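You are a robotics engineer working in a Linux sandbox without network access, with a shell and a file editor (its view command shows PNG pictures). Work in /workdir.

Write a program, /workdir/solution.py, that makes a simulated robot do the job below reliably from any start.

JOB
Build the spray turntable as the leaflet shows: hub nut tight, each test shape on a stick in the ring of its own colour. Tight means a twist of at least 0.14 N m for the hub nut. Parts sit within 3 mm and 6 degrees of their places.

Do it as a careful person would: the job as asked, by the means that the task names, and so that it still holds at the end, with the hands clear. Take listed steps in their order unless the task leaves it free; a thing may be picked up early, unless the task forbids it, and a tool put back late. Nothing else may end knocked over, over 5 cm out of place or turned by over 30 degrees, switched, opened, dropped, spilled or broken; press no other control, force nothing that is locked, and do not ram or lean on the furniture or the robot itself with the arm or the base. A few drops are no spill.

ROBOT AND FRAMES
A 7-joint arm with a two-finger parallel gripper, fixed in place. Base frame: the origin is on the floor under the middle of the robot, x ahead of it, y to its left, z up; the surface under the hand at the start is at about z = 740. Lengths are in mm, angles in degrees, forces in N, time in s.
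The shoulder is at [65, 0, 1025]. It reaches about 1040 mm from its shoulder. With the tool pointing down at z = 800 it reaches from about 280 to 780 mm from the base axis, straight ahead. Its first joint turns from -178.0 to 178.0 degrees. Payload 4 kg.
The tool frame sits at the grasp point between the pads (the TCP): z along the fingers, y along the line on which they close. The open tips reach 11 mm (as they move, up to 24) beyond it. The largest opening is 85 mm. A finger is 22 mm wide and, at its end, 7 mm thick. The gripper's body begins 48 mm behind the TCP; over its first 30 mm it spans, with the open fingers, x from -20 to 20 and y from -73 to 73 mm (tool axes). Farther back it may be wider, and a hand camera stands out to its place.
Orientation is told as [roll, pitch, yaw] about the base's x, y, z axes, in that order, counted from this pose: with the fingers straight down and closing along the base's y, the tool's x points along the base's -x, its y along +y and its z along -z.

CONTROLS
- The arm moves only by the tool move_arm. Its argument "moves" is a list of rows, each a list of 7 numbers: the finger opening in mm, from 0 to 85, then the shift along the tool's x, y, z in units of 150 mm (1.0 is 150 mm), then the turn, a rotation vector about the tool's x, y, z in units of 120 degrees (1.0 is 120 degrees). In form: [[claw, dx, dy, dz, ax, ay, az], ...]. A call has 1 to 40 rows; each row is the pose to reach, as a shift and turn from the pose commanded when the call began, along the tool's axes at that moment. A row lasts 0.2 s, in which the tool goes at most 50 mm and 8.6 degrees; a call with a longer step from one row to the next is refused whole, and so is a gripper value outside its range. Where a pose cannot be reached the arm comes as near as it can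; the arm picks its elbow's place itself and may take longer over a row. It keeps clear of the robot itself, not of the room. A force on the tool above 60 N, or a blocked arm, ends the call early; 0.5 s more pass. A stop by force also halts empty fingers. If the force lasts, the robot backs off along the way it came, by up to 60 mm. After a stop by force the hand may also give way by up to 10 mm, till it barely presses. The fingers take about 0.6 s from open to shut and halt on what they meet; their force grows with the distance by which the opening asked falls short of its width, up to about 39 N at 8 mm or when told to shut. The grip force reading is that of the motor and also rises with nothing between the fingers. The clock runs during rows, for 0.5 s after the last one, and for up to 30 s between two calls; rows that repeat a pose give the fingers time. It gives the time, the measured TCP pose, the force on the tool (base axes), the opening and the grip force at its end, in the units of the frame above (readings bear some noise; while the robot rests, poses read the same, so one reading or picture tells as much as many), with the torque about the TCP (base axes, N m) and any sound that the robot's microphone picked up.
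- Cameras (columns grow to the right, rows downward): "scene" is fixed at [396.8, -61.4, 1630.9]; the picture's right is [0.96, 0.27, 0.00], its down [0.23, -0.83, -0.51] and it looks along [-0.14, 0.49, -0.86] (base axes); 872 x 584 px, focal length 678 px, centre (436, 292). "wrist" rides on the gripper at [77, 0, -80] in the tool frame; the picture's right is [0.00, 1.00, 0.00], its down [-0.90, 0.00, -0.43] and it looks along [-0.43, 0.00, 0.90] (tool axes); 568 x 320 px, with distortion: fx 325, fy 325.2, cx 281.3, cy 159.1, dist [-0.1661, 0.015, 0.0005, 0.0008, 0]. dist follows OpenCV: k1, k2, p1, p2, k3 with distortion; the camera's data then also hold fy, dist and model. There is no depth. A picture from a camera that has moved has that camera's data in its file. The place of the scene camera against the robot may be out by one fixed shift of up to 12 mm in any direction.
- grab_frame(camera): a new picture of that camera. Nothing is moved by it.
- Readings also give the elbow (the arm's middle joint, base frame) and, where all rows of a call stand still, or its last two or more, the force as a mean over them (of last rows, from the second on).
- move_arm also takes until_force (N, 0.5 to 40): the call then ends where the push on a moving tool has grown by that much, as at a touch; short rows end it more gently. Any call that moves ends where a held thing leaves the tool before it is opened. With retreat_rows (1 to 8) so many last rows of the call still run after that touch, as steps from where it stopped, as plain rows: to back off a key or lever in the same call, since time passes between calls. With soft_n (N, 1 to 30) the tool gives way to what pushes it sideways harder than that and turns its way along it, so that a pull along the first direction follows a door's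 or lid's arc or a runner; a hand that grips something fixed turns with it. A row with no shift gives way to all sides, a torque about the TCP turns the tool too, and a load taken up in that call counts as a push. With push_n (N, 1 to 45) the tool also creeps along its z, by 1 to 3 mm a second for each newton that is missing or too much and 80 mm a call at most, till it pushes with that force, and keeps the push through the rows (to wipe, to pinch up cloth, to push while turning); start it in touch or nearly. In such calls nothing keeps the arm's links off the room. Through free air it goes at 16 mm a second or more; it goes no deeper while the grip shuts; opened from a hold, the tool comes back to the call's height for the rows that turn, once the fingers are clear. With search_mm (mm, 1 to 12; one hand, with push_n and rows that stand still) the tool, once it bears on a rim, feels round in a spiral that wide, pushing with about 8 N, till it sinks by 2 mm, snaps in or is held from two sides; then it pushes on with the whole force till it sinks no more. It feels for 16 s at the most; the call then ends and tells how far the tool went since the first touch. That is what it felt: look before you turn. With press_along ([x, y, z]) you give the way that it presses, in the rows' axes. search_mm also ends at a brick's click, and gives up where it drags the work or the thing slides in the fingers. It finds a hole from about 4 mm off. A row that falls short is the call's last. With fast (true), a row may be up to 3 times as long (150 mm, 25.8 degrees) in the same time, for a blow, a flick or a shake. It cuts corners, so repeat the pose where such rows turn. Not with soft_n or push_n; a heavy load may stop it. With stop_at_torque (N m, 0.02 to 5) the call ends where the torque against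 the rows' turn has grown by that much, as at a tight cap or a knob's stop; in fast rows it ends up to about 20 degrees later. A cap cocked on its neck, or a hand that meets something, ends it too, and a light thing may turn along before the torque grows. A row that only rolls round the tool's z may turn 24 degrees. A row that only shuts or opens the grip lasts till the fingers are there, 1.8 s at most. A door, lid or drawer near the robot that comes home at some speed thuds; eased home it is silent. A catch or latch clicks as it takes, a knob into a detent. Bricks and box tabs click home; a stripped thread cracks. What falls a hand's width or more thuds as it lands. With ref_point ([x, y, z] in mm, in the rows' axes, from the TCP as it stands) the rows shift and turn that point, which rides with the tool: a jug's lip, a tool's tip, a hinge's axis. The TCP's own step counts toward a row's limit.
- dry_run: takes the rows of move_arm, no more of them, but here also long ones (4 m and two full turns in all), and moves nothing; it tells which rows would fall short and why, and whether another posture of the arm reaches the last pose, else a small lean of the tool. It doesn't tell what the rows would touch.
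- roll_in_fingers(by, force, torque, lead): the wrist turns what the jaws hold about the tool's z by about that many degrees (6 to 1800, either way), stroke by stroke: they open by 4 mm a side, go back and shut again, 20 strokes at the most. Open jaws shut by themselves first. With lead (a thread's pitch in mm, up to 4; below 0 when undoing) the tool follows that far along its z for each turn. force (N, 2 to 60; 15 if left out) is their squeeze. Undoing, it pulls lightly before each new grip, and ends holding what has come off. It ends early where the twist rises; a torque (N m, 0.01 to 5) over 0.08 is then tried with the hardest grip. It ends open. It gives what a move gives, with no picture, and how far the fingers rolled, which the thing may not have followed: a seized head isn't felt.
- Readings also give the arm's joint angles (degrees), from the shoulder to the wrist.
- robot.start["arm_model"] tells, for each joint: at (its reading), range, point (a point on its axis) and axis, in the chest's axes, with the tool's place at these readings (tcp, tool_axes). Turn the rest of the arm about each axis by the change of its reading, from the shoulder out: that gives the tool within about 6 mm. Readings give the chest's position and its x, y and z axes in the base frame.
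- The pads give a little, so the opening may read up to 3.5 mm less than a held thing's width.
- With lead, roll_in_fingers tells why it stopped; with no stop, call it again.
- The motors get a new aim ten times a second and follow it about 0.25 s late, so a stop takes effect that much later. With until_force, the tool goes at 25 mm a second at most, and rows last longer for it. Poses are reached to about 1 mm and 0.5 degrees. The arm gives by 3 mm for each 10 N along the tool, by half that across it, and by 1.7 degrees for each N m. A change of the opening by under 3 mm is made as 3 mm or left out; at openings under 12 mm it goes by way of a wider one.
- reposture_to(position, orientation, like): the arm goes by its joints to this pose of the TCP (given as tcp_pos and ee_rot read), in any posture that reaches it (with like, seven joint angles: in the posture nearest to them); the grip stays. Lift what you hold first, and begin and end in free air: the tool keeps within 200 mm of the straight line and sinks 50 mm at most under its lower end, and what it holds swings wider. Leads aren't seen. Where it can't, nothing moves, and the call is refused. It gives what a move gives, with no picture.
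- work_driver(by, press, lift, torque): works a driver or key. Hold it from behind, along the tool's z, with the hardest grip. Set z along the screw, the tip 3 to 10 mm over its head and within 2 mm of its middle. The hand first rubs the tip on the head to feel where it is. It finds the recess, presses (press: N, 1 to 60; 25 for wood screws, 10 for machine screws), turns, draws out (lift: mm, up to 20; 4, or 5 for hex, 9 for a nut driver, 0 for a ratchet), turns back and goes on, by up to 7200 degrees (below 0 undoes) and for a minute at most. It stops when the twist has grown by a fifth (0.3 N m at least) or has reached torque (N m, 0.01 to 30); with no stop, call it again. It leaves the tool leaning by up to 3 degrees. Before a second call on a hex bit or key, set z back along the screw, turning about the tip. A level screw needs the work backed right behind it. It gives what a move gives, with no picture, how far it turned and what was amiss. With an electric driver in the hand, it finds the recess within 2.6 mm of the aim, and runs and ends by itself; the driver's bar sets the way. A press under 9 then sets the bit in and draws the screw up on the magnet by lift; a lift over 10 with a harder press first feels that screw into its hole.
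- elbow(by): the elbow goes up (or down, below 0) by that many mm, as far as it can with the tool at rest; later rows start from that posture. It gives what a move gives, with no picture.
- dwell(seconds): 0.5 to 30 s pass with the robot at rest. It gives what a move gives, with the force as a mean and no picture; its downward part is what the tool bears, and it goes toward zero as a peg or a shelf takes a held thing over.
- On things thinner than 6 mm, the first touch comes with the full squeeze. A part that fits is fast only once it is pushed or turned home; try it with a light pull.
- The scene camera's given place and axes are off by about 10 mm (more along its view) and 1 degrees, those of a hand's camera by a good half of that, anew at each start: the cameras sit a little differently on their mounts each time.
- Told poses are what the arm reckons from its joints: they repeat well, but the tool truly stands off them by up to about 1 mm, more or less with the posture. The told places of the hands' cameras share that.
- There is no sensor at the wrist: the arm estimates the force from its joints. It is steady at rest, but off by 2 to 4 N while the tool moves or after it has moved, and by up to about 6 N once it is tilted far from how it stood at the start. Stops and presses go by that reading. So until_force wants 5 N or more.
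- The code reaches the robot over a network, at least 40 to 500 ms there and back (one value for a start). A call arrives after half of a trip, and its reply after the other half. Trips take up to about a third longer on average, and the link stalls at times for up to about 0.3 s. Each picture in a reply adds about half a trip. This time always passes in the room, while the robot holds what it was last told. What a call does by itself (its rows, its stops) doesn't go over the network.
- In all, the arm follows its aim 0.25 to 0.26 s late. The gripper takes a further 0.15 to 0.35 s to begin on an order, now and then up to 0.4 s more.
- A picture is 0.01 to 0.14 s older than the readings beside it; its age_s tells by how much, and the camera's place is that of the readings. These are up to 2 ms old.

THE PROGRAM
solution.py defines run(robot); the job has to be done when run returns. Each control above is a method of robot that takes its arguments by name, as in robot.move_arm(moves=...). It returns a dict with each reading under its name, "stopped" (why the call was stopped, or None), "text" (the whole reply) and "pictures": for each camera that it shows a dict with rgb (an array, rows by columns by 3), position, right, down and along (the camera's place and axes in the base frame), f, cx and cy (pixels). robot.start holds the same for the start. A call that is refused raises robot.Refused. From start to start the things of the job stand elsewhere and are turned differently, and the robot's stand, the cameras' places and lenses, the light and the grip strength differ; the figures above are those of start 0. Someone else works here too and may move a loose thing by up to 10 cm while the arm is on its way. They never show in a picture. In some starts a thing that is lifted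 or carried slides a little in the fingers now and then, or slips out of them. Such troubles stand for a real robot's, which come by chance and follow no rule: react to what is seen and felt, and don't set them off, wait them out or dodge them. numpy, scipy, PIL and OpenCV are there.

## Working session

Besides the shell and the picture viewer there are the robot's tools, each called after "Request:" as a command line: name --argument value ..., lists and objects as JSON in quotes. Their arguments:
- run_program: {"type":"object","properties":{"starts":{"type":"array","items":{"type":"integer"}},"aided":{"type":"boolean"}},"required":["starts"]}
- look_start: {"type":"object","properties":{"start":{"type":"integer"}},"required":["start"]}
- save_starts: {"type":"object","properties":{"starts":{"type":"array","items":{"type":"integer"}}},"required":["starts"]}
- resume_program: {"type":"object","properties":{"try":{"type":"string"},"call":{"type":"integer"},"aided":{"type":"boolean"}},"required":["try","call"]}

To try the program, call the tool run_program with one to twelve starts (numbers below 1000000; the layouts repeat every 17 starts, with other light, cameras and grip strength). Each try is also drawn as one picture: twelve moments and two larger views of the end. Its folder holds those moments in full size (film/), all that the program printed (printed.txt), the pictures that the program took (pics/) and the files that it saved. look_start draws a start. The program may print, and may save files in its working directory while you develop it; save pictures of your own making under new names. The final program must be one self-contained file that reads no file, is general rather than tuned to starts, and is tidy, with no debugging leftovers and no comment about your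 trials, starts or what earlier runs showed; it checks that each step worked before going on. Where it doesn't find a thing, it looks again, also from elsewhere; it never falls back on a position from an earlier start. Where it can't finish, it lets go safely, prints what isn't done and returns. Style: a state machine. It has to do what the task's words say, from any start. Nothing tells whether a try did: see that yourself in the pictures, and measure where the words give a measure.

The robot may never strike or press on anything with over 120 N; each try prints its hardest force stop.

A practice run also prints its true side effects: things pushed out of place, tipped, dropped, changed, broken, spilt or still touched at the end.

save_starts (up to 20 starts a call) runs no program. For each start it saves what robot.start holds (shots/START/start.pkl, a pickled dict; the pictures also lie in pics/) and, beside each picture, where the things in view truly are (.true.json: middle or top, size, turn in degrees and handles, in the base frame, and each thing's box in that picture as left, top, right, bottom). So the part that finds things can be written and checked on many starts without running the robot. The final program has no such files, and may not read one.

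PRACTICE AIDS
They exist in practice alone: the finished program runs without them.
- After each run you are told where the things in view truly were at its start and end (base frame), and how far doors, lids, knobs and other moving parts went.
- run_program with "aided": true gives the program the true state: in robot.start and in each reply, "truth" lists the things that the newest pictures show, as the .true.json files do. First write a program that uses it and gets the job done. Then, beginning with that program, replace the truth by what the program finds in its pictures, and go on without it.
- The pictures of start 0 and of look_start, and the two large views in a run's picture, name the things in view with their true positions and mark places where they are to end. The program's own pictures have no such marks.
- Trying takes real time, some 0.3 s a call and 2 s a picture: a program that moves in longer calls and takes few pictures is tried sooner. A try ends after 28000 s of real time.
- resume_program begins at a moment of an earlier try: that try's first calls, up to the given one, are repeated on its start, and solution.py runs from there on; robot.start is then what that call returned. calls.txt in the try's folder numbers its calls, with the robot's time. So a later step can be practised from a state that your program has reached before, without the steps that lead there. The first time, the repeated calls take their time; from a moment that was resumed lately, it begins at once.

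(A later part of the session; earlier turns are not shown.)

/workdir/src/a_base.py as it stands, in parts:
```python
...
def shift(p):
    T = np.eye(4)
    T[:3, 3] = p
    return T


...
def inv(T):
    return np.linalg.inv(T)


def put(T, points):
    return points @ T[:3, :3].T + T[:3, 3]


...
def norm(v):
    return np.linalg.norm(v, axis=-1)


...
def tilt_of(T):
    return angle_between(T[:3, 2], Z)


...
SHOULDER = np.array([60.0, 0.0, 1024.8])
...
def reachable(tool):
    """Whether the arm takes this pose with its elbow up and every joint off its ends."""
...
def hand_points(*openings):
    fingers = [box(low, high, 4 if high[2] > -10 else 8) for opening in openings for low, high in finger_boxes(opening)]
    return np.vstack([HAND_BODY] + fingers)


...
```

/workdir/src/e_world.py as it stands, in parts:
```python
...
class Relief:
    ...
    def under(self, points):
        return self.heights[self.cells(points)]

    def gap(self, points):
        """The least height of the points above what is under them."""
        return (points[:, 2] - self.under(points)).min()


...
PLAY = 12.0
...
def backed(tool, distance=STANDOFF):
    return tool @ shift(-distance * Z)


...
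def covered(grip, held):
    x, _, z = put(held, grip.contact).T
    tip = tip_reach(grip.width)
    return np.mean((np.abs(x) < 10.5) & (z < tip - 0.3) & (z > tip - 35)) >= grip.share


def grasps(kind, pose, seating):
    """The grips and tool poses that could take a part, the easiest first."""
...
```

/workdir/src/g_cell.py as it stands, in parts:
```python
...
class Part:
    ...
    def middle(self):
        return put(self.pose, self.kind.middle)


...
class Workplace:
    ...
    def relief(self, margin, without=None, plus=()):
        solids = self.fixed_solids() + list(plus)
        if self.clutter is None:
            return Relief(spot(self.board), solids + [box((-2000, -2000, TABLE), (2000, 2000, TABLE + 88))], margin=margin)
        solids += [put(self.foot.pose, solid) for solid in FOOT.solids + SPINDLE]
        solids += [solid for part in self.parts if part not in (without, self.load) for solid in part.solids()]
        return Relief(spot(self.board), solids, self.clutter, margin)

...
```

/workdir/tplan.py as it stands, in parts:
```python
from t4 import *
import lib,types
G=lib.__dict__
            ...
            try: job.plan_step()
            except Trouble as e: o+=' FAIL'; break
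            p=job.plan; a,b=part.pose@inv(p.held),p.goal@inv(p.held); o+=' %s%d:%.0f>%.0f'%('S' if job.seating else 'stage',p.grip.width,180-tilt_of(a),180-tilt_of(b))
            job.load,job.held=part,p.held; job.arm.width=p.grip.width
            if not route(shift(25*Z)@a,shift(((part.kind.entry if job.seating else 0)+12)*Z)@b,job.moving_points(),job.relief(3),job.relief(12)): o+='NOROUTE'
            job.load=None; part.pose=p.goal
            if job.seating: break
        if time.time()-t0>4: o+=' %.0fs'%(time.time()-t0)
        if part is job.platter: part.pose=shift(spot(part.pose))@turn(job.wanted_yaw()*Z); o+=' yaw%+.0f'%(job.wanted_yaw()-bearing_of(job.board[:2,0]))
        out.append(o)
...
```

```bash
cd /workdir; python - <<'EOF'
s=open('tplan.py').read()
s=s.replace("except Trouble as e: o+=' FAIL'; break","""except Trouble as e:
                o+=' FAIL'
                if os.environ.get('DBG'):
                    here=job.relief(3,part); print(part.name,part.middle(),norm((part.middle()-SHOULDER)[:2]))
                    for grip,tool in grasps(part.kind,part.pose,False):
                        pts=hand_points(grip.width,grip.width+PLAY); g=here.gap(put(tool,pts)); t2=shift(max(0,1-g)*Z)@tool; q=put(tool,pts); w=pts[(q[:,2]-here.under(q)).argmin()]
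                        if reachable(tool): print(grip.width,'lean %.0f rel %.0f gap %.1f'%(180-tilt_of(tool),180-tilt_of(inv(tool)@part.pose),g),w,'camz %.0f'%(tool[2,0]*100),'cov',covered(grip,inv(t2)@part.pose),[int(reachable(T)) for T in (t2,backed(t2),shift(25*Z)@t2)])
                break""")
s=s.replace("import lib,types","import lib,types,os")
open('tplan.py','w').write(s)
EOF
DBG=1 python tplan.py 6 9 | cut -c1-120
```

```text
green shape [773.58 344.96 756.1 ] 792.587070828882
6 thrust(1) S41:1>0 | platte(0) S39:30>30 yaw+0 | washer(3) S31:3>0 | hub nu(2) S31:2>0 | stick (0) S12:0>0 | stick (0) 
blue shape [580.01 109.76 753.92] 531.4674554752428
34 lean 19 rel 150 gap 0.6 [11.   30.5  21.94] camz -17 cov True [1, 1, 1]
34 lean 17 rel 155 gap 1.4 [11.   30.5  21.94] camz -9 cov True [1, 1, 1]
34 lean 22 rel 145 gap -0.2 [11.   30.5  21.94] camz -25 cov True [1, 1, 1]
34 lean 26 rel 140 gap -0.9 [11.   30.5  21.94] camz -33 cov True [1, 1, 1]
34 lean 16 rel 160 gap 2.3 [11.   30.5  21.94] camz -1 cov True [1, 1, 1]
34 lean 30 rel 135 gap -1.6 [11.   30.5  21.94] camz -41 cov True [1, 1, 1]
34 lean 34 rel 130 gap -2.1 [11.   30.5  21.94] camz -48 cov False [1, 0, 1]
34 lean 17 rel 165 gap 1.5 [-11.    30.5   21.94] camz 8 cov True [1, 1, 1]
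68 lean 23 rel 150 gap -6.4 [ 11.   -41.5   17.02] camz -21 cov False [1, 1, 1]
68 lean 26 rel 145 gap -7.1 [ 11.   -41.5   17.02] camz -29 cov False [1, 1, 1]
68 lean 29 rel 140 gap -7.7 [ 11.   -41.5   17.02] camz -36 cov False [1, 1, 1]
68 lean 23 rel 150 gap -6.4 [-11.    41.5   17.02] camz 21 cov False [1, 1, 1]
34 lean 19 rel 150 gap 0.6 [-11.   -30.5   21.94] camz 17 cov True [1, 1, 1]
34 lean 17 rel 155 gap 1.4 [-11.   -30.5   21.94] camz 9 cov True [1, 1, 1]
68 lean 33 rel 135 gap -8.2 [ 11.   -41.5   17.02] camz -44 cov False [1, 1, 1]
34 lean 16 rel 160 gap 2.3 [-11.   -30.5   21.94] camz 1 cov True [1, 1, 1]
34 lean 19 rel 170 gap 0.7 [-11.    30.5   21.94] camz 16 cov True [1, 1, 1]
68 lean 37 rel 130 gap -8.7 [ 11.   -41.5   17.02] camz -51 cov False [1, 1, 1]
68 lean 41 rel 125 gap -9.1 [ 11.   -41.5   17.02] camz -58 cov False [1, 1, 1]
34 lean 17 rel 165 gap 1.5 [ 11.   -30.5   21.94] camz -8 cov True [1, 1, 1]
68 lean 46 rel 120 gap -9.3 [ 11.   -41.5   17.02] camz -64 cov False [1, 1, 1]
34 lean 22 rel 175 gap -0.1 [-11.    30.5   21.94] camz 24 cov True [1, 1, 1]
68 lean 50 rel 115 gap -10.7 [100. -17. -75.] camz -70 cov False [1, 1, 1]
34 lean 19 rel 170 gap 0.7 [ 11.   -30.5   21.94] camz -16 cov True [1, 1, 1]
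68 lean 55 rel 110 gap -21.4 [100. -17. -75.] camz -75 cov False [1, 1, 1]
68 lean 22 rel 175 gap -6.3 [11.   41.5  17.02] camz -20 cov False [1, 1, 1]
68 lean 60 rel 105 gap -31.8 [100. -17. -75.] camz -80 cov False [1, 1, 1]
68 lean 22 rel 175 gap -6.3 [-11.   -41.5   17.02] camz 20 cov False [1, 1, 1]
34 lean 25 rel 180 gap -0.8 [-11.    30.5   21.94] camz 32 cov True [1, 1, 1]
34 lean 29 rel 175 gap -1.5 [-11.    30.5   21.94] camz 40 cov True [1, 1, 1]
34 lean 22 rel 175 gap -0.1 [ 11.   -30.5   21.94] camz -24 cov True [1, 1, 1]
68 lean 25 rel 180 gap -7.0 [11.   41.5  17.02] camz -28 cov False [1, 1, 1]
68 lean 29 rel 175 gap -7.7 [11.   41.5  17.02] camz -36 cov False [1, 1, 1]
68 lean 25 rel 180 gap -7.0 [-11.   -41.5   17.02] camz 28 cov False [1, 1, 1]
68 lean 33 rel 170 gap -8.2 [11.   41.5  17.02] camz -44 cov False [1, 1, 1]
68 lean 37 rel 165 gap -8.7 [11.   41.5  17.02] camz -51 cov False [1, 1, 1]
34 lean 25 rel 180 gap -0.8 [ 11.   -30.5   21.94] camz -32 cov True [1, 1, 1]
68 lean 41 rel 160 gap -9.0 [11.   41.5  17.02] camz -57 cov False [1, 1, 1]
34 lean 29 rel 175 gap -1.5 [ 11.   -30.5   21.94] camz -40 cov True [1, 1, 1]
68 lean 46 rel 155 gap -9.3 [11.   41.5  17.02] camz -64 cov False [1, 1, 1]
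68 lean 50 rel 150 gap -9.5 [11.   41.5  17.02] camz -70 cov False [1, 1, 1]
68 lean 55 rel 145 gap -15.2 [100.  17. -75.] camz -75 cov False [1, 1, 1]
68 lean 59 rel 140 gap -25.7 [100.  17. -75.] camz -80 cov False [1, 1, 1]
9 thrust(1) S41:1>0 | platte(0) S39:0>0 yaw+0 | washer(1) S31:1>0 | hub nu(3) S31:3>0 | stick (0) S12:0>0 | stick (0) S1
```

```bash
cd /workdir && ls && wc -l src/* && cat build.sh && cat src/a_base.py
```

```text
arm2.py
build.sh
collect.py
dev.py
explore_lib.py
fitshape.py
lib.py
lst.py
mont.py
pics
pr.sh
runs
shots
solution.py
src
start0
sv.py
t1.py
t2.py
t3.py
t4.py
t5.py
t6.py
t7.py
t8.py
t9.py
tplan.py
v
vis.py
  245 src/a_base.py
  156 src/b_view.py
  140 src/c_parts.py
  126 src/d_fit.py
  133 src/e_world.py
   99 src/f_find.py
  136 src/g_cell.py
  313 src/h_job.py
 1348 total
#!/bin/bash
cd /workdir
if [ "$1" = final ]; then cat src/[a-y]_*.py | grep -v '#DEV' > solution.py; else cat src/[a-y]_*.py dev.py $1 > solution.py; fi
python -c "import ast;ast.parse(open('/workdir/solution.py').read())"; wc -l solution.py
"""Builds the spray turntable.

The scene camera finds the board, the wrist camera is calibrated on the foot, and every part is then
measured by fitting its outline to close views. Lengths are in mm, angles in degrees, poses 4 x 4.
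"""
from dataclasses import dataclass, field
from functools import partial
from itertools import product

import cv2
import numpy as np
from scipy.interpolate import PchipInterpolator
from scipy.ndimage import binary_opening, gaussian_filter1d, map_coordinates
from scipy.optimize import least_squares
from scipy.spatial.transform import Rotation

X, Y, Z = np.eye(3)
DOWN = np.diag([-1.0, 1.0, -1.0, 1.0])
TABLE = 740.0


class Trouble(Exception):
    """A step did not work."""


def require(condition, complaint):
    if not condition:
        raise Trouble(complaint)


# ---------------------------------------------------------------- geometry

def shift(p):
    T = np.eye(4)
    T[:3, 3] = p
    return T


def turn(vector):
    T = np.eye(4)
    T[:3, :3] = cv2.Rodrigues(np.radians(np.asarray(vector, float)))[0]
    return T


def turn_of(T):
    return Rotation.from_matrix(T[:3, :3]).as_rotvec(degrees=True)


def inv(T):
    return np.linalg.inv(T)


def put(T, points):
    return points @ T[:3, :3].T + T[:3, 3]


def spot(T):
    return T[:3, 3]


def moved_to(T, p):
    return shift(p - spot(T)) @ T


def norm(v):
    return np.linalg.norm(v, axis=-1)


def unit(v):
    return v / np.maximum(norm(v), 1e-9)[..., None]


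def wrap(angle):
    return (angle + 180) % 360 - 180


def bearing_of(v):
    return np.degrees(np.arctan2(v[1], v[0]))


def angle_between(a, b):
    return np.degrees(np.arccos(np.clip(unit(a) @ unit(b), -1, 1)))


def swing(a, b):
    """The least turn that takes direction a to direction b."""
    return turn(unit(np.cross(a, b)) * angle_between(a, b))


def tilt_of(T):
    return angle_between(T[:3, 2], Z)


def pairwise(items):
    return zip(items, items[1:])


def circle(radius, z=0.0, count=72):
    a = np.arange(count) * 2 * np.pi / count
    return np.c_[radius * np.cos(a), radius * np.sin(a), np.full(count, z)]


def box(low, high, pitch=np.inf):
    """Points on the faces of a box."""
    axes = [np.linspace(a, b, max(1, int(np.ceil((b - a) / pitch))) + 1) for a, b in zip(low, high)]
    points = np.stack(np.meshgrid(*axes), -1).reshape(-1, 3)
    return points[(np.isclose(points, low) | np.isclose(points, high)).any(1)]


# ---------------------------------------------------------------- the arm

SHOULDER = np.array([60.0, 0.0, 1024.8])
UPPER_ARM, FOREARM, WRIST_TO_TCP = 420.75, 314.3, 309.5


def wrist_of(tool):
    return spot(tool) - WRIST_TO_TCP * tool[:3, 2]


def reachable(tool):
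    """Whether the arm takes this pose with its elbow up and every joint off its ends."""
    w = wrist_of(tool) - SHOULDER
    bend = (w @ w - UPPER_ARM ** 2 - FOREARM ** 2) / (2 * UPPER_ARM * FOREARM)
    if not -0.7 < bend < 0.98:
        return False
    bend = np.arccos(bend)
    pitch = np.arctan2(norm(w[:2]), w[2]) + bend - np.arctan2(FOREARM * np.sin(bend), UPPER_ARM + FOREARM * np.cos(bend))
    M = (turn(bearing_of(w) * Z) @ turn(np.degrees(pitch) * Y)).T @ tool
    twist, fold, roll = bearing_of(M[:2, 2]), angle_between(M[:3, 2], Z), bearing_of([M[2, 0], -M[2, 1]])
    return abs(twist) < 100 and 14 < fold < 112 and abs(roll) < 160


def lean_and_yaw(tool):
    """The tool's attitude as a lean from straight down and a yaw within half a turn of the wrist's middle."""
    lean = swing(-Z, tool[:3, 2])
    middle = bearing_of(wrist_of(tool) - SHOULDER) - 180
    return turn_of(lean), middle + wrap(bearing_of((lean.T @ tool @ DOWN)[:2, 0]) - middle)


def between(start, end, step=35.0, straight=True):
    """Poses from start to end; the TCP goes straight, or else the wrist does, which keeps it within reach."""
    (lean0, yaw0), (lean1, yaw1) = lean_and_yaw(start), lean_and_yaw(end)
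    lever = 0.0 if straight else WRIST_TO_TCP
    p0, p1 = (spot(T) - lever * T[:3, 2] for T in (start, end))
    length = norm(p1 - p0) + lever * np.radians(norm(lean1 - lean0))
    count = int(np.ceil(max(1, length / step, (norm(lean1 - lean0) + abs(yaw1 - yaw0)) / 7)))
    poses = []
    for k in np.arange(1, count + 1) / count:
        T = turn(lean0 + k * (lean1 - lean0)) @ turn((yaw0 + k * (yaw1 - yaw0)) * Z) @ DOWN
        poses.append(shift(p0 + k * (p1 - p0) + lever * T[:3, 2]) @ T)
    return poses


def tip_reach(opening):
    """How far the fingertips stand out beyond the TCP."""
    return np.sqrt(57.15 ** 2 - (opening / 2 - 5.3) ** 2) - 32.4


def finger_boxes(opening):
    tip, inner = tip_reach(opening), opening / 2
    parts = [(11, inner, inner + 7.5, tip - 8, tip), (11, inner, inner + 14, tip - 38, tip - 8),
             (20, inner, inner + 31, tip - 62, tip - 38), (20, 12, max(inner + 31, 65), -95, tip - 62)]
    return [((-x, min(s * a, s * b), low), (x, max(s * a, s * b), high)) for x, a, b, low, high in parts for s in (-1, 1)]


HAND_BODY = np.vstack([box((62, -17, -118), (100, 17, -75), 8), box((35, -50, -175), (80, 50, -135), 12),
                       box((-58, -18, -125), (-38, 18, -75), 8), box((-24, -40, -90), (24, 40, -48), 8)]
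                      + [circle(42 if z > -140 else 50, z, 28) for z in range(-90, -370, -20)])


def hand_points(*openings):
    fingers = [box(low, high, 4 if high[2] > -10 else 8) for opening in openings for low, high in finger_boxes(opening)]
    return np.vstack([HAND_BODY] + fingers)


class Arm:
    """Moves the tool along lists of poses. Rows count from the commanded pose, which a Kalman filter keeps track of."""

    def __init__(self, robot):
        self.robot = robot
        self.opening = 85.0
        self.take(robot.start)
        self.restart()

    def take(self, reply):
        self.reply = reply
        self.width = reply["width"]
        self.tool = shift(reply["tcp_pos"])
        self.tool[:3, :3] = Rotation.from_euler("xyz", reply["ee_rot"], degrees=True).as_matrix()
        self.tool = self.tool @ DOWN

    def restart(self):
        self.aim = self.tool.copy()
        self.doubt = np.diag([1.0] * 3 + [0.3] * 3) ** 2

    def correct(self, travel):
        spread = np.eye(6)
        spread[:3, 3:] = np.radians(np.cross(np.eye(3), travel)).T
        self.doubt = spread @ self.doubt @ spread.T + np.diag([0.05] * 3 + [0.01] * 3) ** 2
        gain = self.doubt @ np.linalg.inv(self.doubt + np.diag([0.5] * 3 + [0.2] * 3) ** 2)
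        change = gain @ np.r_[spot(self.tool) - spot(self.aim), turn_of(self.tool @ self.aim.T)]
        self.doubt -= gain @ self.doubt
        self.aim = moved_to(turn(change[3:]) @ self.aim, spot(self.aim) + change[:3])

    def follow(self, poses, free=True, **options):
        """Returns whether the last pose was reached. With free, nothing is expected to push the tool off its aim."""
        poses = list(poses) + [poses[-1]]
        while poses:
            steps = [inv(self.aim) @ T for T in poses[:40]]
            steps = steps[:next((k for k, T in enumerate(steps) if norm(turn_of(T)) > 150), 40)]
            rows = [[float(v) for v in (self.opening, *spot(T) / 150, *turn_of(T) / 120)] for T in steps]
            self.take(self.robot.move_arm(moves=rows, **options))
            end, poses = poses[len(steps) - 1], poses[len(steps):]
            travel = spot(end) - spot(self.aim)
            if self.reply["stopped"] and "until_force" in options and norm(turn_of(steps[-1])) < 3:
                along = unit(travel)
                self.aim = shift(along * (along @ (spot(self.tool) - spot(self.aim)))) @ self.aim
                self.doubt[:3, :3] += np.outer(along, along)
                return False
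            if self.reply["stopped"] or "out of reach" in self.reply["text"]:
                dev_log('  STOP', self.reply['stopped'], self.reply['text'][-420:], 'to', spot(end), lean_and_yaw(end))  #DEV
                self.restart()
                return False
            self.aim = end
            if free and norm(travel) > 8:
                self.correct(travel)
        return True

    def line(self, end, step=35.0, **options):
        return self.follow(between(self.aim, end, step), **options)

    def feel(self, end, step=5.0, force=9.0):
        """A straight move that ends at a touch, which counts only when felt twice at one place. Returns the way left."""
        left = np.inf
        while not self.line(end, step, free=False, until_force=force):
            before, left = left, norm(spot(end) - spot(self.aim))
            if before - left < 0.8:
                return left
            step = min(step, 1.5)
        return 0.0

    def grip(self, opening):
        self.opening = float(opening)
        self.follow([self.aim] * 4, free=False)
        return self.width
```

```bash
cd /workdir && cat src/b_view.py src/c_parts.py
```

```text
# ---------------------------------------------------------------- pictures

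WRIST_CAMERA = np.array([[0, -0.9027, -0.4303, 77], [1, 0, 0, 0], [0, -0.4303, 0.9027, -80], [0, 0, 0, 1.0]])
BOARD_COLOUR = np.array([152.0, 132.0, 105.0])
CELL = 1.5


@dataclass
class Camera:
    """What has been learnt about a camera: its error on the mount and the gains that make its colours standard."""
    name: str
    error: np.ndarray = field(default_factory=lambda: np.zeros(6))
    gains: np.ndarray = field(default_factory=lambda: np.ones(3))


class View:
    """One picture with the geometry of its camera."""

    def __init__(self, camera, picture, tool, width):
        self.camera, self.raw, self.width = camera, picture["rgb"], width
        self.matrix = np.array([[picture["f"], 0, picture["cx"]], [0, picture.get("fy", picture["f"]), picture["cy"]], [0, 0, 1]])
        self.distortion = np.array(picture.get("dist", np.zeros(5)), float)
        self.told = shift(picture["position"])
        self.told[:3, :3] = Rotation.from_matrix(np.array([picture[k] for k in ("right", "down", "along")]).T).as_matrix()
        self.tool = tool
        if camera.name == "wrist":
            self.tool = moved_to(self.told @ inv(WRIST_CAMERA), spot(tool))
            self.told = self.tool @ WRIST_CAMERA
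        self.refresh()

    def aim(self, error):
        self.pose = self.told @ shift(error[:3]) @ turn(error[3:])

    def refresh(self):
        self.aim(self.camera.error)
        self.rgb = (self.raw * self.camera.gains).astype(np.float32)
        self.smooth = cv2.GaussianBlur(self.rgb, (0, 0), 0.7)
        self.hide([])

    def hide(self, solids):
        """Leaves the fingers and these convex solids out of what the picture shows."""
        if self.camera.name == "wrist":
            solids = solids + [put(self.tool, np.clip(box(*ends, 20), (-99, -99, -60), 99)) for ends in finger_boxes(self.width)]
        self.clear = np.ones(self.raw.shape[:2], np.uint8)
        for solid in solids:
            if ((solid - spot(self.pose)) @ self.pose[:3, 2]).min() > 0:
                cv2.fillConvexPoly(self.clear, cv2.convexHull(np.int32(self.pixels(solid))), 0)
        self.clear = cv2.erode(self.clear, np.ones((5, 5)))

    def pixels(self, points):
        q = (points - spot(self.pose)) @ self.pose[:3, :3]
        q = q[..., :2] / np.maximum(q[..., 2:], 1e-3)
        q = q / np.maximum(norm(q) / 1.45, 1)[..., None]
        x, y, rr = q[..., 0], q[..., 1], (q * q).sum(-1)
        k1, k2, p1, p2, k3 = self.distortion
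        gain = 1 + rr * (k1 + rr * (k2 + rr * k3))
        q = np.stack([x * gain + 2 * p1 * x * y + p2 * (rr + 2 * x * x), y * gain + 2 * p2 * x * y + p1 * (rr + 2 * y * y)], -1)
        return q * np.diag(self.matrix)[:2] + self.matrix[:2, 2]

    def shows(self, pixels):
        return map_coordinates(self.clear, [pixels[..., 1], pixels[..., 0]], order=0) > 0

    def sample(self, points):
        """The colours where a grid of points appears, and which of the points are in sight."""
        pixels = self.pixels(points).astype(np.float32)
        return (cv2.remap(self.rgb, pixels, None, cv2.INTER_LINEAR, borderMode=cv2.BORDER_REPLICATE),
                cv2.remap(self.clear, pixels, None, cv2.INTER_NEAREST) > 0)

    def plan(self, z):
        """The picture as a map of the level z: its points, their colours, and how steeply each is seen."""
        distance = (self.pose[2, 3] - z) / -self.pose[2, 2]
        half = np.full(2, min(1.1 * distance, 450))
        points = level_grid(shift(put(self.pose, distance * Z)), -half, half, z, CELL)
        rgb, seen = self.sample(points)
        return points, rgb, seen * unit(spot(self.pose) - points)[..., 2]


def level_grid(frame, low, high, z, cell):
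    """A level grid of points over a rectangle in the frame's x and y."""
    u, v = np.meshgrid(np.arange(low[0], high[0], cell), np.arange(low[1], high[1], cell))
    points = put(frame, np.dstack([u, v, 0 * u]))
    points[..., 2] = z
    return points


def smear(image, kernel):
    return cv2.filter2D(np.float32(image), -1, np.float32(kernel), borderType=cv2.BORDER_CONSTANT)


def offsets(reach, cell):
    """The offsets of a kernel's cells from its middle, as complex numbers."""
    steps = np.arange(-int(reach / cell), int(reach / cell) + 1) * cell
    return steps + 1j * steps[:, None]


def ring_mean(image, inner, outer, cell=CELL):
    radius = np.abs(offsets(outer, cell))
    kernel = (radius >= inner) & (radius <= outer)
    return smear(image, kernel / kernel.sum())


def roundness(rgb, radius):
    """The share of a circle about each cell that lies on edges which run along it."""
    slope = (cv2.Sobel(rgb, -1, 1, 0) + 1j * cv2.Sobel(rgb, -1, 0, 1)) / 8
    edges = (slope ** 2).sum(-1)
    edges /= np.abs(edges) + 40
    at = offsets(radius + 5, CELL)
    kernel = np.exp(-((np.abs(at) - radius) / 1.8) ** 2 + 2j * np.angle(at))
    return np.maximum(smear(edges.real, kernel.real) + smear(edges.imag, kernel.imag), 0) / np.abs(kernel).sum()


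def best_turn(score, angles):
    """For each cell, the best of the scores at these angles, and that angle."""
    scores = np.array([score(a) for a in angles], np.float32)
    return scores.max(0), np.array(angles)[scores.argmax(0)]


def patch_cue(mask, patch, reach, angles):
    """How well the mask fills a patch and leaves its border empty, and which way the patch then lies."""
    def score(a):
        at = offsets(reach, CELL) * np.exp(-1j * np.radians(a))
        inside = patch(at.real, at.imag, 0)
        border = patch(at.real, at.imag, 10) & ~inside
        return smear(mask, inside / inside.sum() - border / border.sum())

    return best_turn(score, angles)


def ramp(value, zero, one):
    return np.clip((value - zero) / (one - zero), 0, 1)


def warmth(rgb):
    return np.log((rgb[..., 0] + 4) / (rgb[..., 2] + 4))


def vividness(rgb):
    return np.ptp(rgb, axis=-1) / (rgb.max(-1) + 20)


def brown(rgb):
    share = (rgb[..., 1] - rgb[..., 2]) / np.maximum(rgb[..., 0] - rgb[..., 2], 1)
    return ramp(warmth(rgb), 0.15, 0.3) * ramp(warmth(rgb), 1.0, 0.8) * ramp(share, 0.05, 0.2) * ramp(share, 1.3, 1.1)


def grey(rgb):
    return ramp(vividness(rgb), 0.22, 0.14)


def painted(rgb, colour):
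    """How surely each pixel has one of the four paints."""
    hue, spread, least = {"green": (135, 25, 0.25), "blue": (225, 18, 0.25), "red": (357, 12, 0.4), "yellow": (49, 8, 0.36)}[colour]
    off = np.abs(wrap(cv2.cvtColor(rgb, cv2.COLOR_RGB2HSV)[..., 0] - hue))
    return ramp(off, 1.5 * spread, spread) * ramp(vividness(rgb), least - 0.05, least + 0.05)


# ---------------------------------------------------------------- the parts

def lathe(*profile):
    return np.vstack([circle(radius, z) for radius, z in profile])


def shape_solids():
    """A test shape as convex slices and its boss; the nose points along x and the origin is under the boss."""
    knots = [-34, -33, -30, -26, -20, -13, -8, -4, 0, 5, 12, 20, 26, 30, 33, 34]
    width = PchipInterpolator(knots, [0, 4.1, 10.3, 13.5, 16.1, 17, 16.7, 16.3, 16.2, 16.4, 17, 16.1, 13.5, 10.2, 4, 0])
    height = PchipInterpolator(knots, [0, 4.8, 10.6, 13, 15.9, 19.8, 22, 22.1, 20.7, 17.9, 14.2, 11.9, 9.9, 8, 2.5, 0])
    a = np.pi / 2 * (1 - np.cos(np.linspace(0, np.pi, 25)))
    across, up = np.sign(np.cos(a)) * np.abs(np.cos(a)) ** 0.61, np.abs(np.sin(a)) ** 0.61
    stations = -34 * np.cos(np.linspace(0, np.pi, 45))
    return [np.vstack([np.c_[x + 0 * a, width(x) * across, 12 + height(x) * up] for x in stations if low < x < high])
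            for low, high in ((-35, 3), (-1, 13), (9, 35))] + [lathe((7, 0), (7.7, 0.7), (7.7, 12.5))]


def dark(rgb):
    return -rgb.mean(-1)


def plain(rgb):
    return rgb


HUES = {
    "green": lambda rgb: rgb[..., 1] - rgb[..., 0],
    "blue": lambda rgb: rgb[..., 2] - rgb[..., 0],
    "red": lambda rgb: rgb[..., 0] - rgb[..., 1],
    "yellow": lambda rgb: np.minimum(rgb[..., 0], 1.15 * rgb[..., 1]) - rgb[..., 2],
}
RINGS = {colour: put(turn(a * Z), 62 * X + 14 * Z) for colour, a in zip(HUES, (45, 135, 225, 315))}


def bearing_cue(rgb):
    light = rgb.mean(-1)
    hole = ramp(ring_mean(light, 0, 5) / (ring_mean(light, 9, 18) + 1), 1.0, 0.8)
    return roundness(rgb, 20.8) * ring_mean(grey(rgb), 9, 18) * hole, 0


def washer_cue(rgb):
    brass = np.maximum(ramp(warmth(rgb), 0.55, 0.8), ramp(rgb[..., 1], 200, 220) * ramp(warmth(rgb), 0.05, 0.15))
    return roundness(rgb, 15.8) * ring_mean(brass, 7, 13) * ramp(roundness(rgb, 4.5), 0.1, 0.3), 0


def nut_cue(rgb):
    return roundness(rgb, 16.3) * ring_mean(grey(rgb) * ramp(rgb.mean(-1), 125, 95), 0, 13), 0


def platter_cue(rgb):
    rings = {colour: ring_mean(painted(rgb, colour), 8, 17) for colour in RINGS}

    def score(a):
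        steps = {colour: np.int32(np.round(put(turn(a * Z), at)[1::-1] / CELL)) for colour, at in RINGS.items()}
        return ramp(sum(np.roll(rings[colour], -steps[colour], (0, 1)) for colour in RINGS), 1.5, 4)

    return best_turn(score, range(0, 360, 5))


def shape_cue(rgb, colour):
    def oval(x, y, grown):
        return np.abs(x / (33 + grown)) ** 3 + np.abs(y / (16 + grown)) ** 3 < 1

    return patch_cue(painted(rgb, colour), oval, 46, range(0, 180, 15))


def stick_cue(rgb):
    def bar(x, y, grown):
        return (np.abs(x) < 30 + grown) & (np.abs(y) < 5 + grown / 2)

    return patch_cue(ramp(HUES["yellow"](rgb), 52, 75) * brown(rgb), bar, 42, range(0, 180, 10))


@dataclass
class Grip:
    """A way to hold a part: the pads shut to its width with their centre on the point hold, and must cover a share
    of the contact points. They close across the part's axis from one of the given sides."""
    width: float
    hold: np.ndarray
    contact: np.ndarray
    share: float
    sides: tuple = tuple(range(0, 360, 15))
    seating_tilt: float = 55.0


def round_grip(width, hold, low, high, share, **more):
    return Grip(width, hold * Z, np.linspace(low * Z, high * Z, 21), share, **more)


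@dataclass(eq=False)
class Kind:
    """A kind of part: convex solids, the channel in which their outline stands out above the height sharp_from,
    flat marks with channels of their own, the cue that finds it, its grips and the attitudes in which it comes to rest.
    Seated, it reaches entry mm over or into its carrier."""
    solids: list
    channel: callable = None
    marks: list = field(default_factory=list)
    sharp_from: float = -np.inf
    cue: callable = None
    grips: list = field(default_factory=list)
    rests: tuple = (0,)
    entry: float = 0.0
    round: bool = True

    def __post_init__(self):
        self.points = np.vstack(self.solids)
        self.middle = (self.points.min(0) + self.points.max(0)) / 2
        self.radius = norm(self.points[:, :2]).max()
        self.bulk = np.vstack([self.points[::3] * (k, k, 1) for k in np.linspace(1, 0, int(self.radius / 15) + 2)])


FOOT = Kind([lathe((70, 0), (70, 10))], HUES["blue"], sharp_from=9.9)
SPINDLE = [lathe((50, 0), (50, 14)), lathe((28, 0), (28, 17)), lathe((6, 0), (6, 80))]
BEARING = Kind([lathe((21, 0), (21, 12))], marks=[(circle(20.8, 11.3), plain)], cue=bearing_cue,
               grips=[round_grip(41.6, 9.5, 1, 11, 0.5)], entry=63)
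PLATTER = Kind([lathe((90, 0), (90, 14)), lathe((20, 14), (20, 36))], cue=platter_cue,
               marks=[(circle(18.7) + RINGS[colour], hue) for colour, hue in HUES.items()],
               grips=[round_grip(39.5, 24, 15, 35, 0.6)], entry=51)
WASHER = Kind([lathe((16, 0), (16, 3))], marks=[(circle(15.75, 2.3), plain)], cue=washer_cue,
              grips=[round_grip(31, 7, 0.3, 2.5, 1.0, seating_tilt=15)], entry=14)
NUT = Kind([lathe((15.6, 0), (15.85, 12), (15.1, 13.9), (11, 17))], dark, cue=nut_cue,
           grips=[round_grip(31.7, 12, 2, 13, 0.5, seating_tilt=0.1)], entry=11)
STICK = Kind([lathe((6, 0), (6, 60), (4.8, 61.7)), lathe((2.7, 61.7), (2.7, 78.2))], plain, sharp_from=20, cue=stick_cue,
             grips=[round_grip(12, 45, 30, 60, 0.25)], rests=(90,), entry=14)
SHAPE_GRIPS = [Grip(34, 13.5 * Z, np.linspace(13 * Z - 9 * X, 13 * Z + 9 * X, 21), 0.9, (0, 180), 27),
               Grip(68, 14 * Z, put(shift(13 * Z) @ turn(90 * Y), circle(3)), 1.0, (90, 270), -1)]
SHAPES = {colour: Kind(shape_solids(), hue, cue=partial(shape_cue, colour=colour), grips=SHAPE_GRIPS,
                       rests=(0, 53, -53, 115, -115, 180), entry=12, round=False) for colour, hue in HUES.items()}

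BOARD_HALF = np.array([420.0, 175.0])
BOARD_TOP = TABLE + 6
BOARD_RIM = np.vstack([np.linspace(a, b, 20, endpoint=False) for a, b in pairwise(
    np.array([(1, 1, 0), (-1, 1, 0), (-1, -1, 0), (1, -1, 0), (1, 1, 0)]) * (*BOARD_HALF, 0))])
BOARD = Kind([np.vstack([BOARD_RIM, BOARD_RIM - 6 * Z])], marks=[(BOARD_RIM, lambda rgb: rgb[..., 0] - rgb[..., 2])])
RACK_HOLES = [shift((u, 90, 0)) for u in (187, 242, 297, 352)]
FIXTURES = ([box((170, 75, 0), (370, 105, 14)), box((-242, -125, 0), (-228, -111, 8))]
            + [lathe((3, 0), (3, 14)) + (u, v, 0) for u in (207.5, 335) for v in (-8, -92)])
```

```bash
cd /workdir && cat src/d_fit.py src/e_world.py
```

```text
# ---------------------------------------------------------------- fitting outlines

def loop_samples(view, T, loop, spacing):
    """Points along a closed loop on a part, with their pixels and outward normals."""
    loop = np.vstack([loop, loop[:1]])
    along = np.r_[0, np.cumsum(norm(np.diff(view.pixels(put(T, loop)), axis=0)))]
    count = int(np.clip(along[-1] / spacing, 12, 240))
    points = np.c_[tuple(np.interp((np.arange(count) + 0.5) * along[-1] / count, along, values) for values in loop.T)]
    pixels = view.pixels(put(T, points))
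    normals = unit(np.roll(pixels, -1, 0) - np.roll(pixels, 1, 0))[:, ::-1] * (1, -1)
    return points, pixels, normals * np.sign(((pixels - pixels.mean(0)) * normals).sum())


def within(hull, pixels):
    sides = unit(np.roll(hull, -1, 0) - hull)[:, ::-1] * (1, -1)
    sides *= np.sign(((hull - hull.mean(0)) * sides).sum())
    return (pixels @ sides.T - (hull * sides).sum(1)).max(1) < -0.15


def outline(view, T, kind, spacing):
    """For each channel, the points, pixels and normals of the part's outlines that are in sight."""
    rims = [solid[cv2.convexHull(np.float32(view.pixels(put(T, solid))), returnPoints=False)[:, 0]] for solid in kind.solids]
    loops = [(rim, kind.channel, [other for other in rims if other is not rim]) for rim in rims if kind.channel]
    if (spot(view.pose) - spot(T)) @ T[:3, 2] > 0:
        loops += [(mark, channel, rims[1:]) for mark, channel in kind.marks]
    for loop, channel, covers in loops:
        points, pixels, normals = loop_samples(view, T, loop, spacing)
        keep = view.shows(pixels + 3 * normals) & view.shows(pixels - 3 * normals) & (points[:, 2] >= kind.sharp_from)
        for cover in covers:
            keep &= ~within(view.pixels(put(T, cover)), pixels)
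        if keep.any():
            yield channel, points[keep], pixels[keep], normals[keep]


def find_edges(view, channel, pixels, normals, reach):
    """How far out along each normal the channel falls most steeply, and by how much per pixel."""
    steps = np.arange(-reach - 2, reach + 2.01, 0.25)
    grid = np.float32(pixels[:, None] + normals[:, None] * steps[:, None])
    profile = channel(cv2.remap(view.smooth, grid, None, cv2.INTER_LINEAR, borderMode=cv2.BORDER_REPLICATE))
    fall = -4 * gaussian_filter1d(profile, 2.4, axis=1, order=1, mode="nearest")
    fall = norm(fall) / 1.7 if fall.ndim == 3 else fall
    peaks = (fall > np.roll(fall, 1, 1)) & (fall >= np.roll(fall, -1, 1)) & (np.abs(steps) <= reach)
    best = np.clip((peaks * fall * np.exp(-(steps / reach) ** 2)).argmax(1), 1, len(steps) - 2)
    rows = np.arange(len(best))
    before, top, after = fall[rows, best - 1], fall[rows, best], fall[rows, best + 1]
    offset = steps[best] + 0.125 * np.clip((before - after) / np.minimum(before - 2 * top + after, -1e-6), -1, 1)
    return offset, top * peaks[rows, best]


class Match:
    """The edges that one view shows near a part's outline."""

    def __init__(self, view, T, kind, reach, spacing=3.0):
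        rows = [np.zeros((0, 8))]
        for channel, points, pixels, normals in outline(view, T, kind, spacing):
            offset, strength = find_edges(view, channel, pixels, normals, reach)
            rows.append(np.c_[points, pixels + offset[:, None] * normals, normals, ramp(strength, 1.5, 6)])
        self.view = view
        self.points, self.edges, self.normals, weights = np.split(np.vstack(rows), (3, 5, 7), axis=1)
        self.weights = weights[:, 0]

    def gaps(self, T):
        return ((self.edges - self.view.pixels(put(T, self.points))) * self.normals).sum(1)


def agreement(kind, views, T):
    """The share of the outline that lies on edges of the pictures."""
    matches = [Match(view, T, kind, 3.0) for view in views]
    hits = np.concatenate([m.weights * np.exp(-(m.gaps(T) / 1.5) ** 2) for m in matches])
    return hits.sum() / max(len(hits), 20)


def nudged(T, change, centre):
    return shift(centre + change[:3]) @ turn(change[3:]) @ shift(-centre) @ T


def fit(kind, views, T, freedom, reaches=(8, 5, 3, 2, 2), axes=np.eye(3)):
    """Moves a part onto its outlines. The freedom is how far it may be off in shifts along and turns about the axes."""
    basis = (np.kron(np.eye(2), axes) * freedom)[:, np.array(freedom) > 0]
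    start, centre, x = T, put(T, kind.middle), np.zeros(basis.shape[1])
    for reach in reaches:
        matches = [Match(view, T, kind, reach, max(3.0, 0.7 * reach)) for view in views]
        strength = np.concatenate([m.weights for m in matches])

        def gaps(x):
            T = nudged(start, basis @ x, centre)
            return np.concatenate([m.gaps(T) for m in matches])

        slopes = np.array([gaps(x + 1e-3 * step) - gaps(x - 1e-3 * step) for step in np.eye(len(x))]).T / 2e-3
        for scale in (reach, reach / 2, reach / 4):
            error = gaps(x)
            weighted = slopes.T * strength / (1 + (error / scale) ** 2) / (reach / 2) ** 2
            x = x - np.linalg.solve(weighted @ slopes + np.eye(len(x)), weighted @ error + x)
        T = nudged(start, basis @ x, centre)
    return T


def best_fit(kind, views, starts, freedom):
    """The pose that agrees best with the views, from several first guesses."""
    def score(T):
        return -agreement(kind, views, T)

    rough = sorted((fit(kind, views, T, freedom, (8, 5, 3)) for T in starts), key=score)
    return min((fit(kind, views, T, freedom, (4, 3, 2, 2)) for T in rough[:4]), key=score)


def calibrate(views, foot):
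    """Finds the wrist camera's error on its mount together with the foot's place."""
    doubt = np.array([6, 6, 6, 0.7, 0.7, 0.7, 30, 30, 0.3, 0.3])
    seen = [fit(FOOT, [view], foot, (30, 30, 15, 0, 0, 0), (25, 18, 12, 8, 4, 2)) for view in views]
    matches = [Match(view, T, FOOT, 2.0) for view, T in zip(views, seen)]

    def misfit(x):
        for view in views:
            view.aim(x[:6])
        return np.concatenate([m.weights * (m.gaps(shift(x[6:9]) @ foot) - x[9]) for m in matches])

    x = np.zeros(10)
    for scale in (5.0, 0.5, 0.5):
        x = least_squares(lambda x: np.r_[misfit(x) / 3, 0.3 * x / doubt], x, loss="soft_l1", f_scale=scale).x
        misfit(x)
        matches = [Match(view, shift(x[6:9]) @ foot, FOOT, 2.5) for view in views]
    views[0].camera.error = x[:6]
    return shift(x[6:9]) @ foot


# ---------------------------------------------------------------- room to move

class Relief:
    """The height of everything round a centre, from convex solids and single points, grown sideways by a margin."""
    SIZE = 1100

    def __init__(self, centre, solids, points=np.zeros((0, 3)), margin=0.0):
        self.corner = centre[:2] - self.SIZE * CELL / 2
        heights = np.full((self.SIZE, self.SIZE), TABLE, np.float32)
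        heights[self.cells(points)] = points[:, 2]
        heights = cv2.dilate(heights, np.ones((3, 3)))
        drawn = np.full_like(heights, TABLE)
        for solid in sorted(solids, key=lambda s: s[:, 2].max()):
            hull = cv2.convexHull(np.int32(np.round(16 * (solid[:, :2] - self.corner) / CELL)))
            cv2.fillConvexPoly(drawn, hull, float(solid[:, 2].max()), shift=4)
        self.heights = cv2.dilate(np.maximum(heights, drawn), np.uint8(np.abs(offsets(margin, CELL)) <= margin))

    def cells(self, points):
        return tuple(np.clip(np.round((points[:, :2] - self.corner) / CELL).astype(int), 0, self.SIZE - 1).T[::-1])

    def under(self, points):
        return self.heights[self.cells(points)]

    def gap(self, points):
        """The least height of the points above what is under them."""
        return (points[:, 2] - self.under(points)).min()


def view_pose(target, direction, distance, yaw):
    """The tool pose that puts the wrist camera at a distance and direction from a target, looking at it."""
    T = turn(yaw * Z) @ DOWN
    T = swing((T @ WRIST_CAMERA)[:3, 2], -direction) @ T
    return shift(target + distance * direction - spot(T @ WRIST_CAMERA)) @ T


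def heading(azimuth, lean):
    return (turn(azimuth * Z) @ turn(lean * Y))[:3, 2]


def raised(tool, z):
    """The pose lifted to a height, and drawn toward the robot as far as its reach demands."""
    tool = shift(max(0.0, z - tool[2, 3]) * Z) @ tool
    w = wrist_of(tool) - SHOULDER
    excess = norm(w[:2]) - np.sqrt(max(728.0 ** 2 - w[2] ** 2, 0))
    return shift(-max(excess, 0) * unit(w * (1, 1, 0))) @ tool


def route(start, end, points, tight, wide):
    """Poses that lead from start to end within reach: clear of the tight relief near the ends, else well above the wide one."""
    def clear(T):
        near = min(norm((spot(T) - spot(stop))[:2]) for stop in (start, end)) < 40
        return wide.gap(put(T, points)) > 15 or (near and tight.gap(put(T, points)) > least)

    least = min(4.0, *(tight.gap(put(T, points)) - 0.5 for T in (start, end)))
    inward = unit((spot(start) + spot(end)) * (1, 1, 0))
    home = shift(430 * inward + 1030 * Z) @ turn((bearing_of(inward) - 180) * Z) @ DOWN
    ways = [[]] + [[raised(start, z), raised(end, z)] for z in (830, 870, 900, 930, 980, 1060)]
    for way in ways + [[raised(start, z), home, raised(end, z)] for z in (920, 1030)]:
        legs = list(pairwise([start] + way + [end]))
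        if all(reachable(T) and clear(T) for leg in legs for T in between(*leg, 15, straight=False)):
            return [T for leg in legs for T in between(*leg, straight=False) + [leg[1]]]
    return None


# ---------------------------------------------------------------- choosing a grasp

STANDOFF = 45.0
PLAY = 12.0


@dataclass
class Plan:
    """How a part is to be held (its pose in the tool's frame) and where it is to go."""
    grip: Grip
    held: np.ndarray
    goal: np.ndarray


def backed(tool, distance=STANDOFF):
    return tool @ shift(-distance * Z)


def strain(tool):
    """How awkward a pose is: its lean, and a little for its yaw away from the wrist's middle."""
    lean, yaw = lean_and_yaw(tool)
    return norm(lean) + 0.05 * abs(wrap(yaw - bearing_of(wrist_of(tool) - SHOULDER) + 180))


def covered(grip, held):
    x, _, z = put(held, grip.contact).T
    tip = tip_reach(grip.width)
    return np.mean((np.abs(x) < 10.5) & (z < tip - 0.3) & (z > tip - 35)) >= grip.share


def grasps(kind, pose, seating):
    """The grips and tool poses that could take a part, the easiest first."""
    if kind.round and tilt_of(pose) > 3:
        pose = pose @ turn((bearing_of(pose[2, :2])) * Z)
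    found = []
    for grip in kind.grips:
        for side, tilt in product(grip.sides, range(-180, 180, 5)):
            tool = pose @ shift(grip.hold) @ turn(side * Z) @ turn(tilt * Y) @ DOWN @ shift((8 - tip_reach(grip.width)) * Z)
            if (not seating or abs(tilt) <= grip.seating_tilt) and tool[2, 2] < -0.45 and abs(tool[2, 1]) < 0.45:
                found.append((strain(tool) + 0.5 * abs(tilt), grip, tool))
    return [(grip, tool) for _, grip, tool in sorted(found, key=lambda f: f[0])]


def plan_move(kind, pose, goals, seating, here, there):
    """A plan that takes a part to one of the goals with the hand clear of the reliefs here and there, or None."""
    hands = {grip.width: hand_points(grip.width, grip.width + PLAY) for grip in kind.grips}
    rise = (kind.entry if seating else 0) + 12

    def lifted(tool, points, relief):
        return shift(max(0.0, 1 - relief.gap(put(tool, points))) * Z) @ tool

    def workable(tool, points, relief, lift):
        poses = [tool, backed(tool, 15), backed(tool, 30), backed(tool), shift(lift * Z) @ tool]
        return all(reachable(T) for T in poses) and all(relief.gap(put(T, points)) > 0.5 for T in poses)

    for grip, tool in grasps(kind, pose, seating):
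        points = hands[grip.width]
        tool = lifted(tool, points, here)
        first = inv(tool) @ pose
        if not (covered(grip, first) and workable(tool, points, here, 25)):
            continue
        for goal in sorted(goals, key=lambda goal: strain(goal @ inv(first))):
            held = inv(lifted(goal @ inv(first), points, there)) @ goal
            if (covered(grip, held) and workable(goal @ inv(held), points, there, rise)
                    and workable(pose @ inv(held), points, here, 25)):
                return Plan(grip, held, goal)
    return None
```

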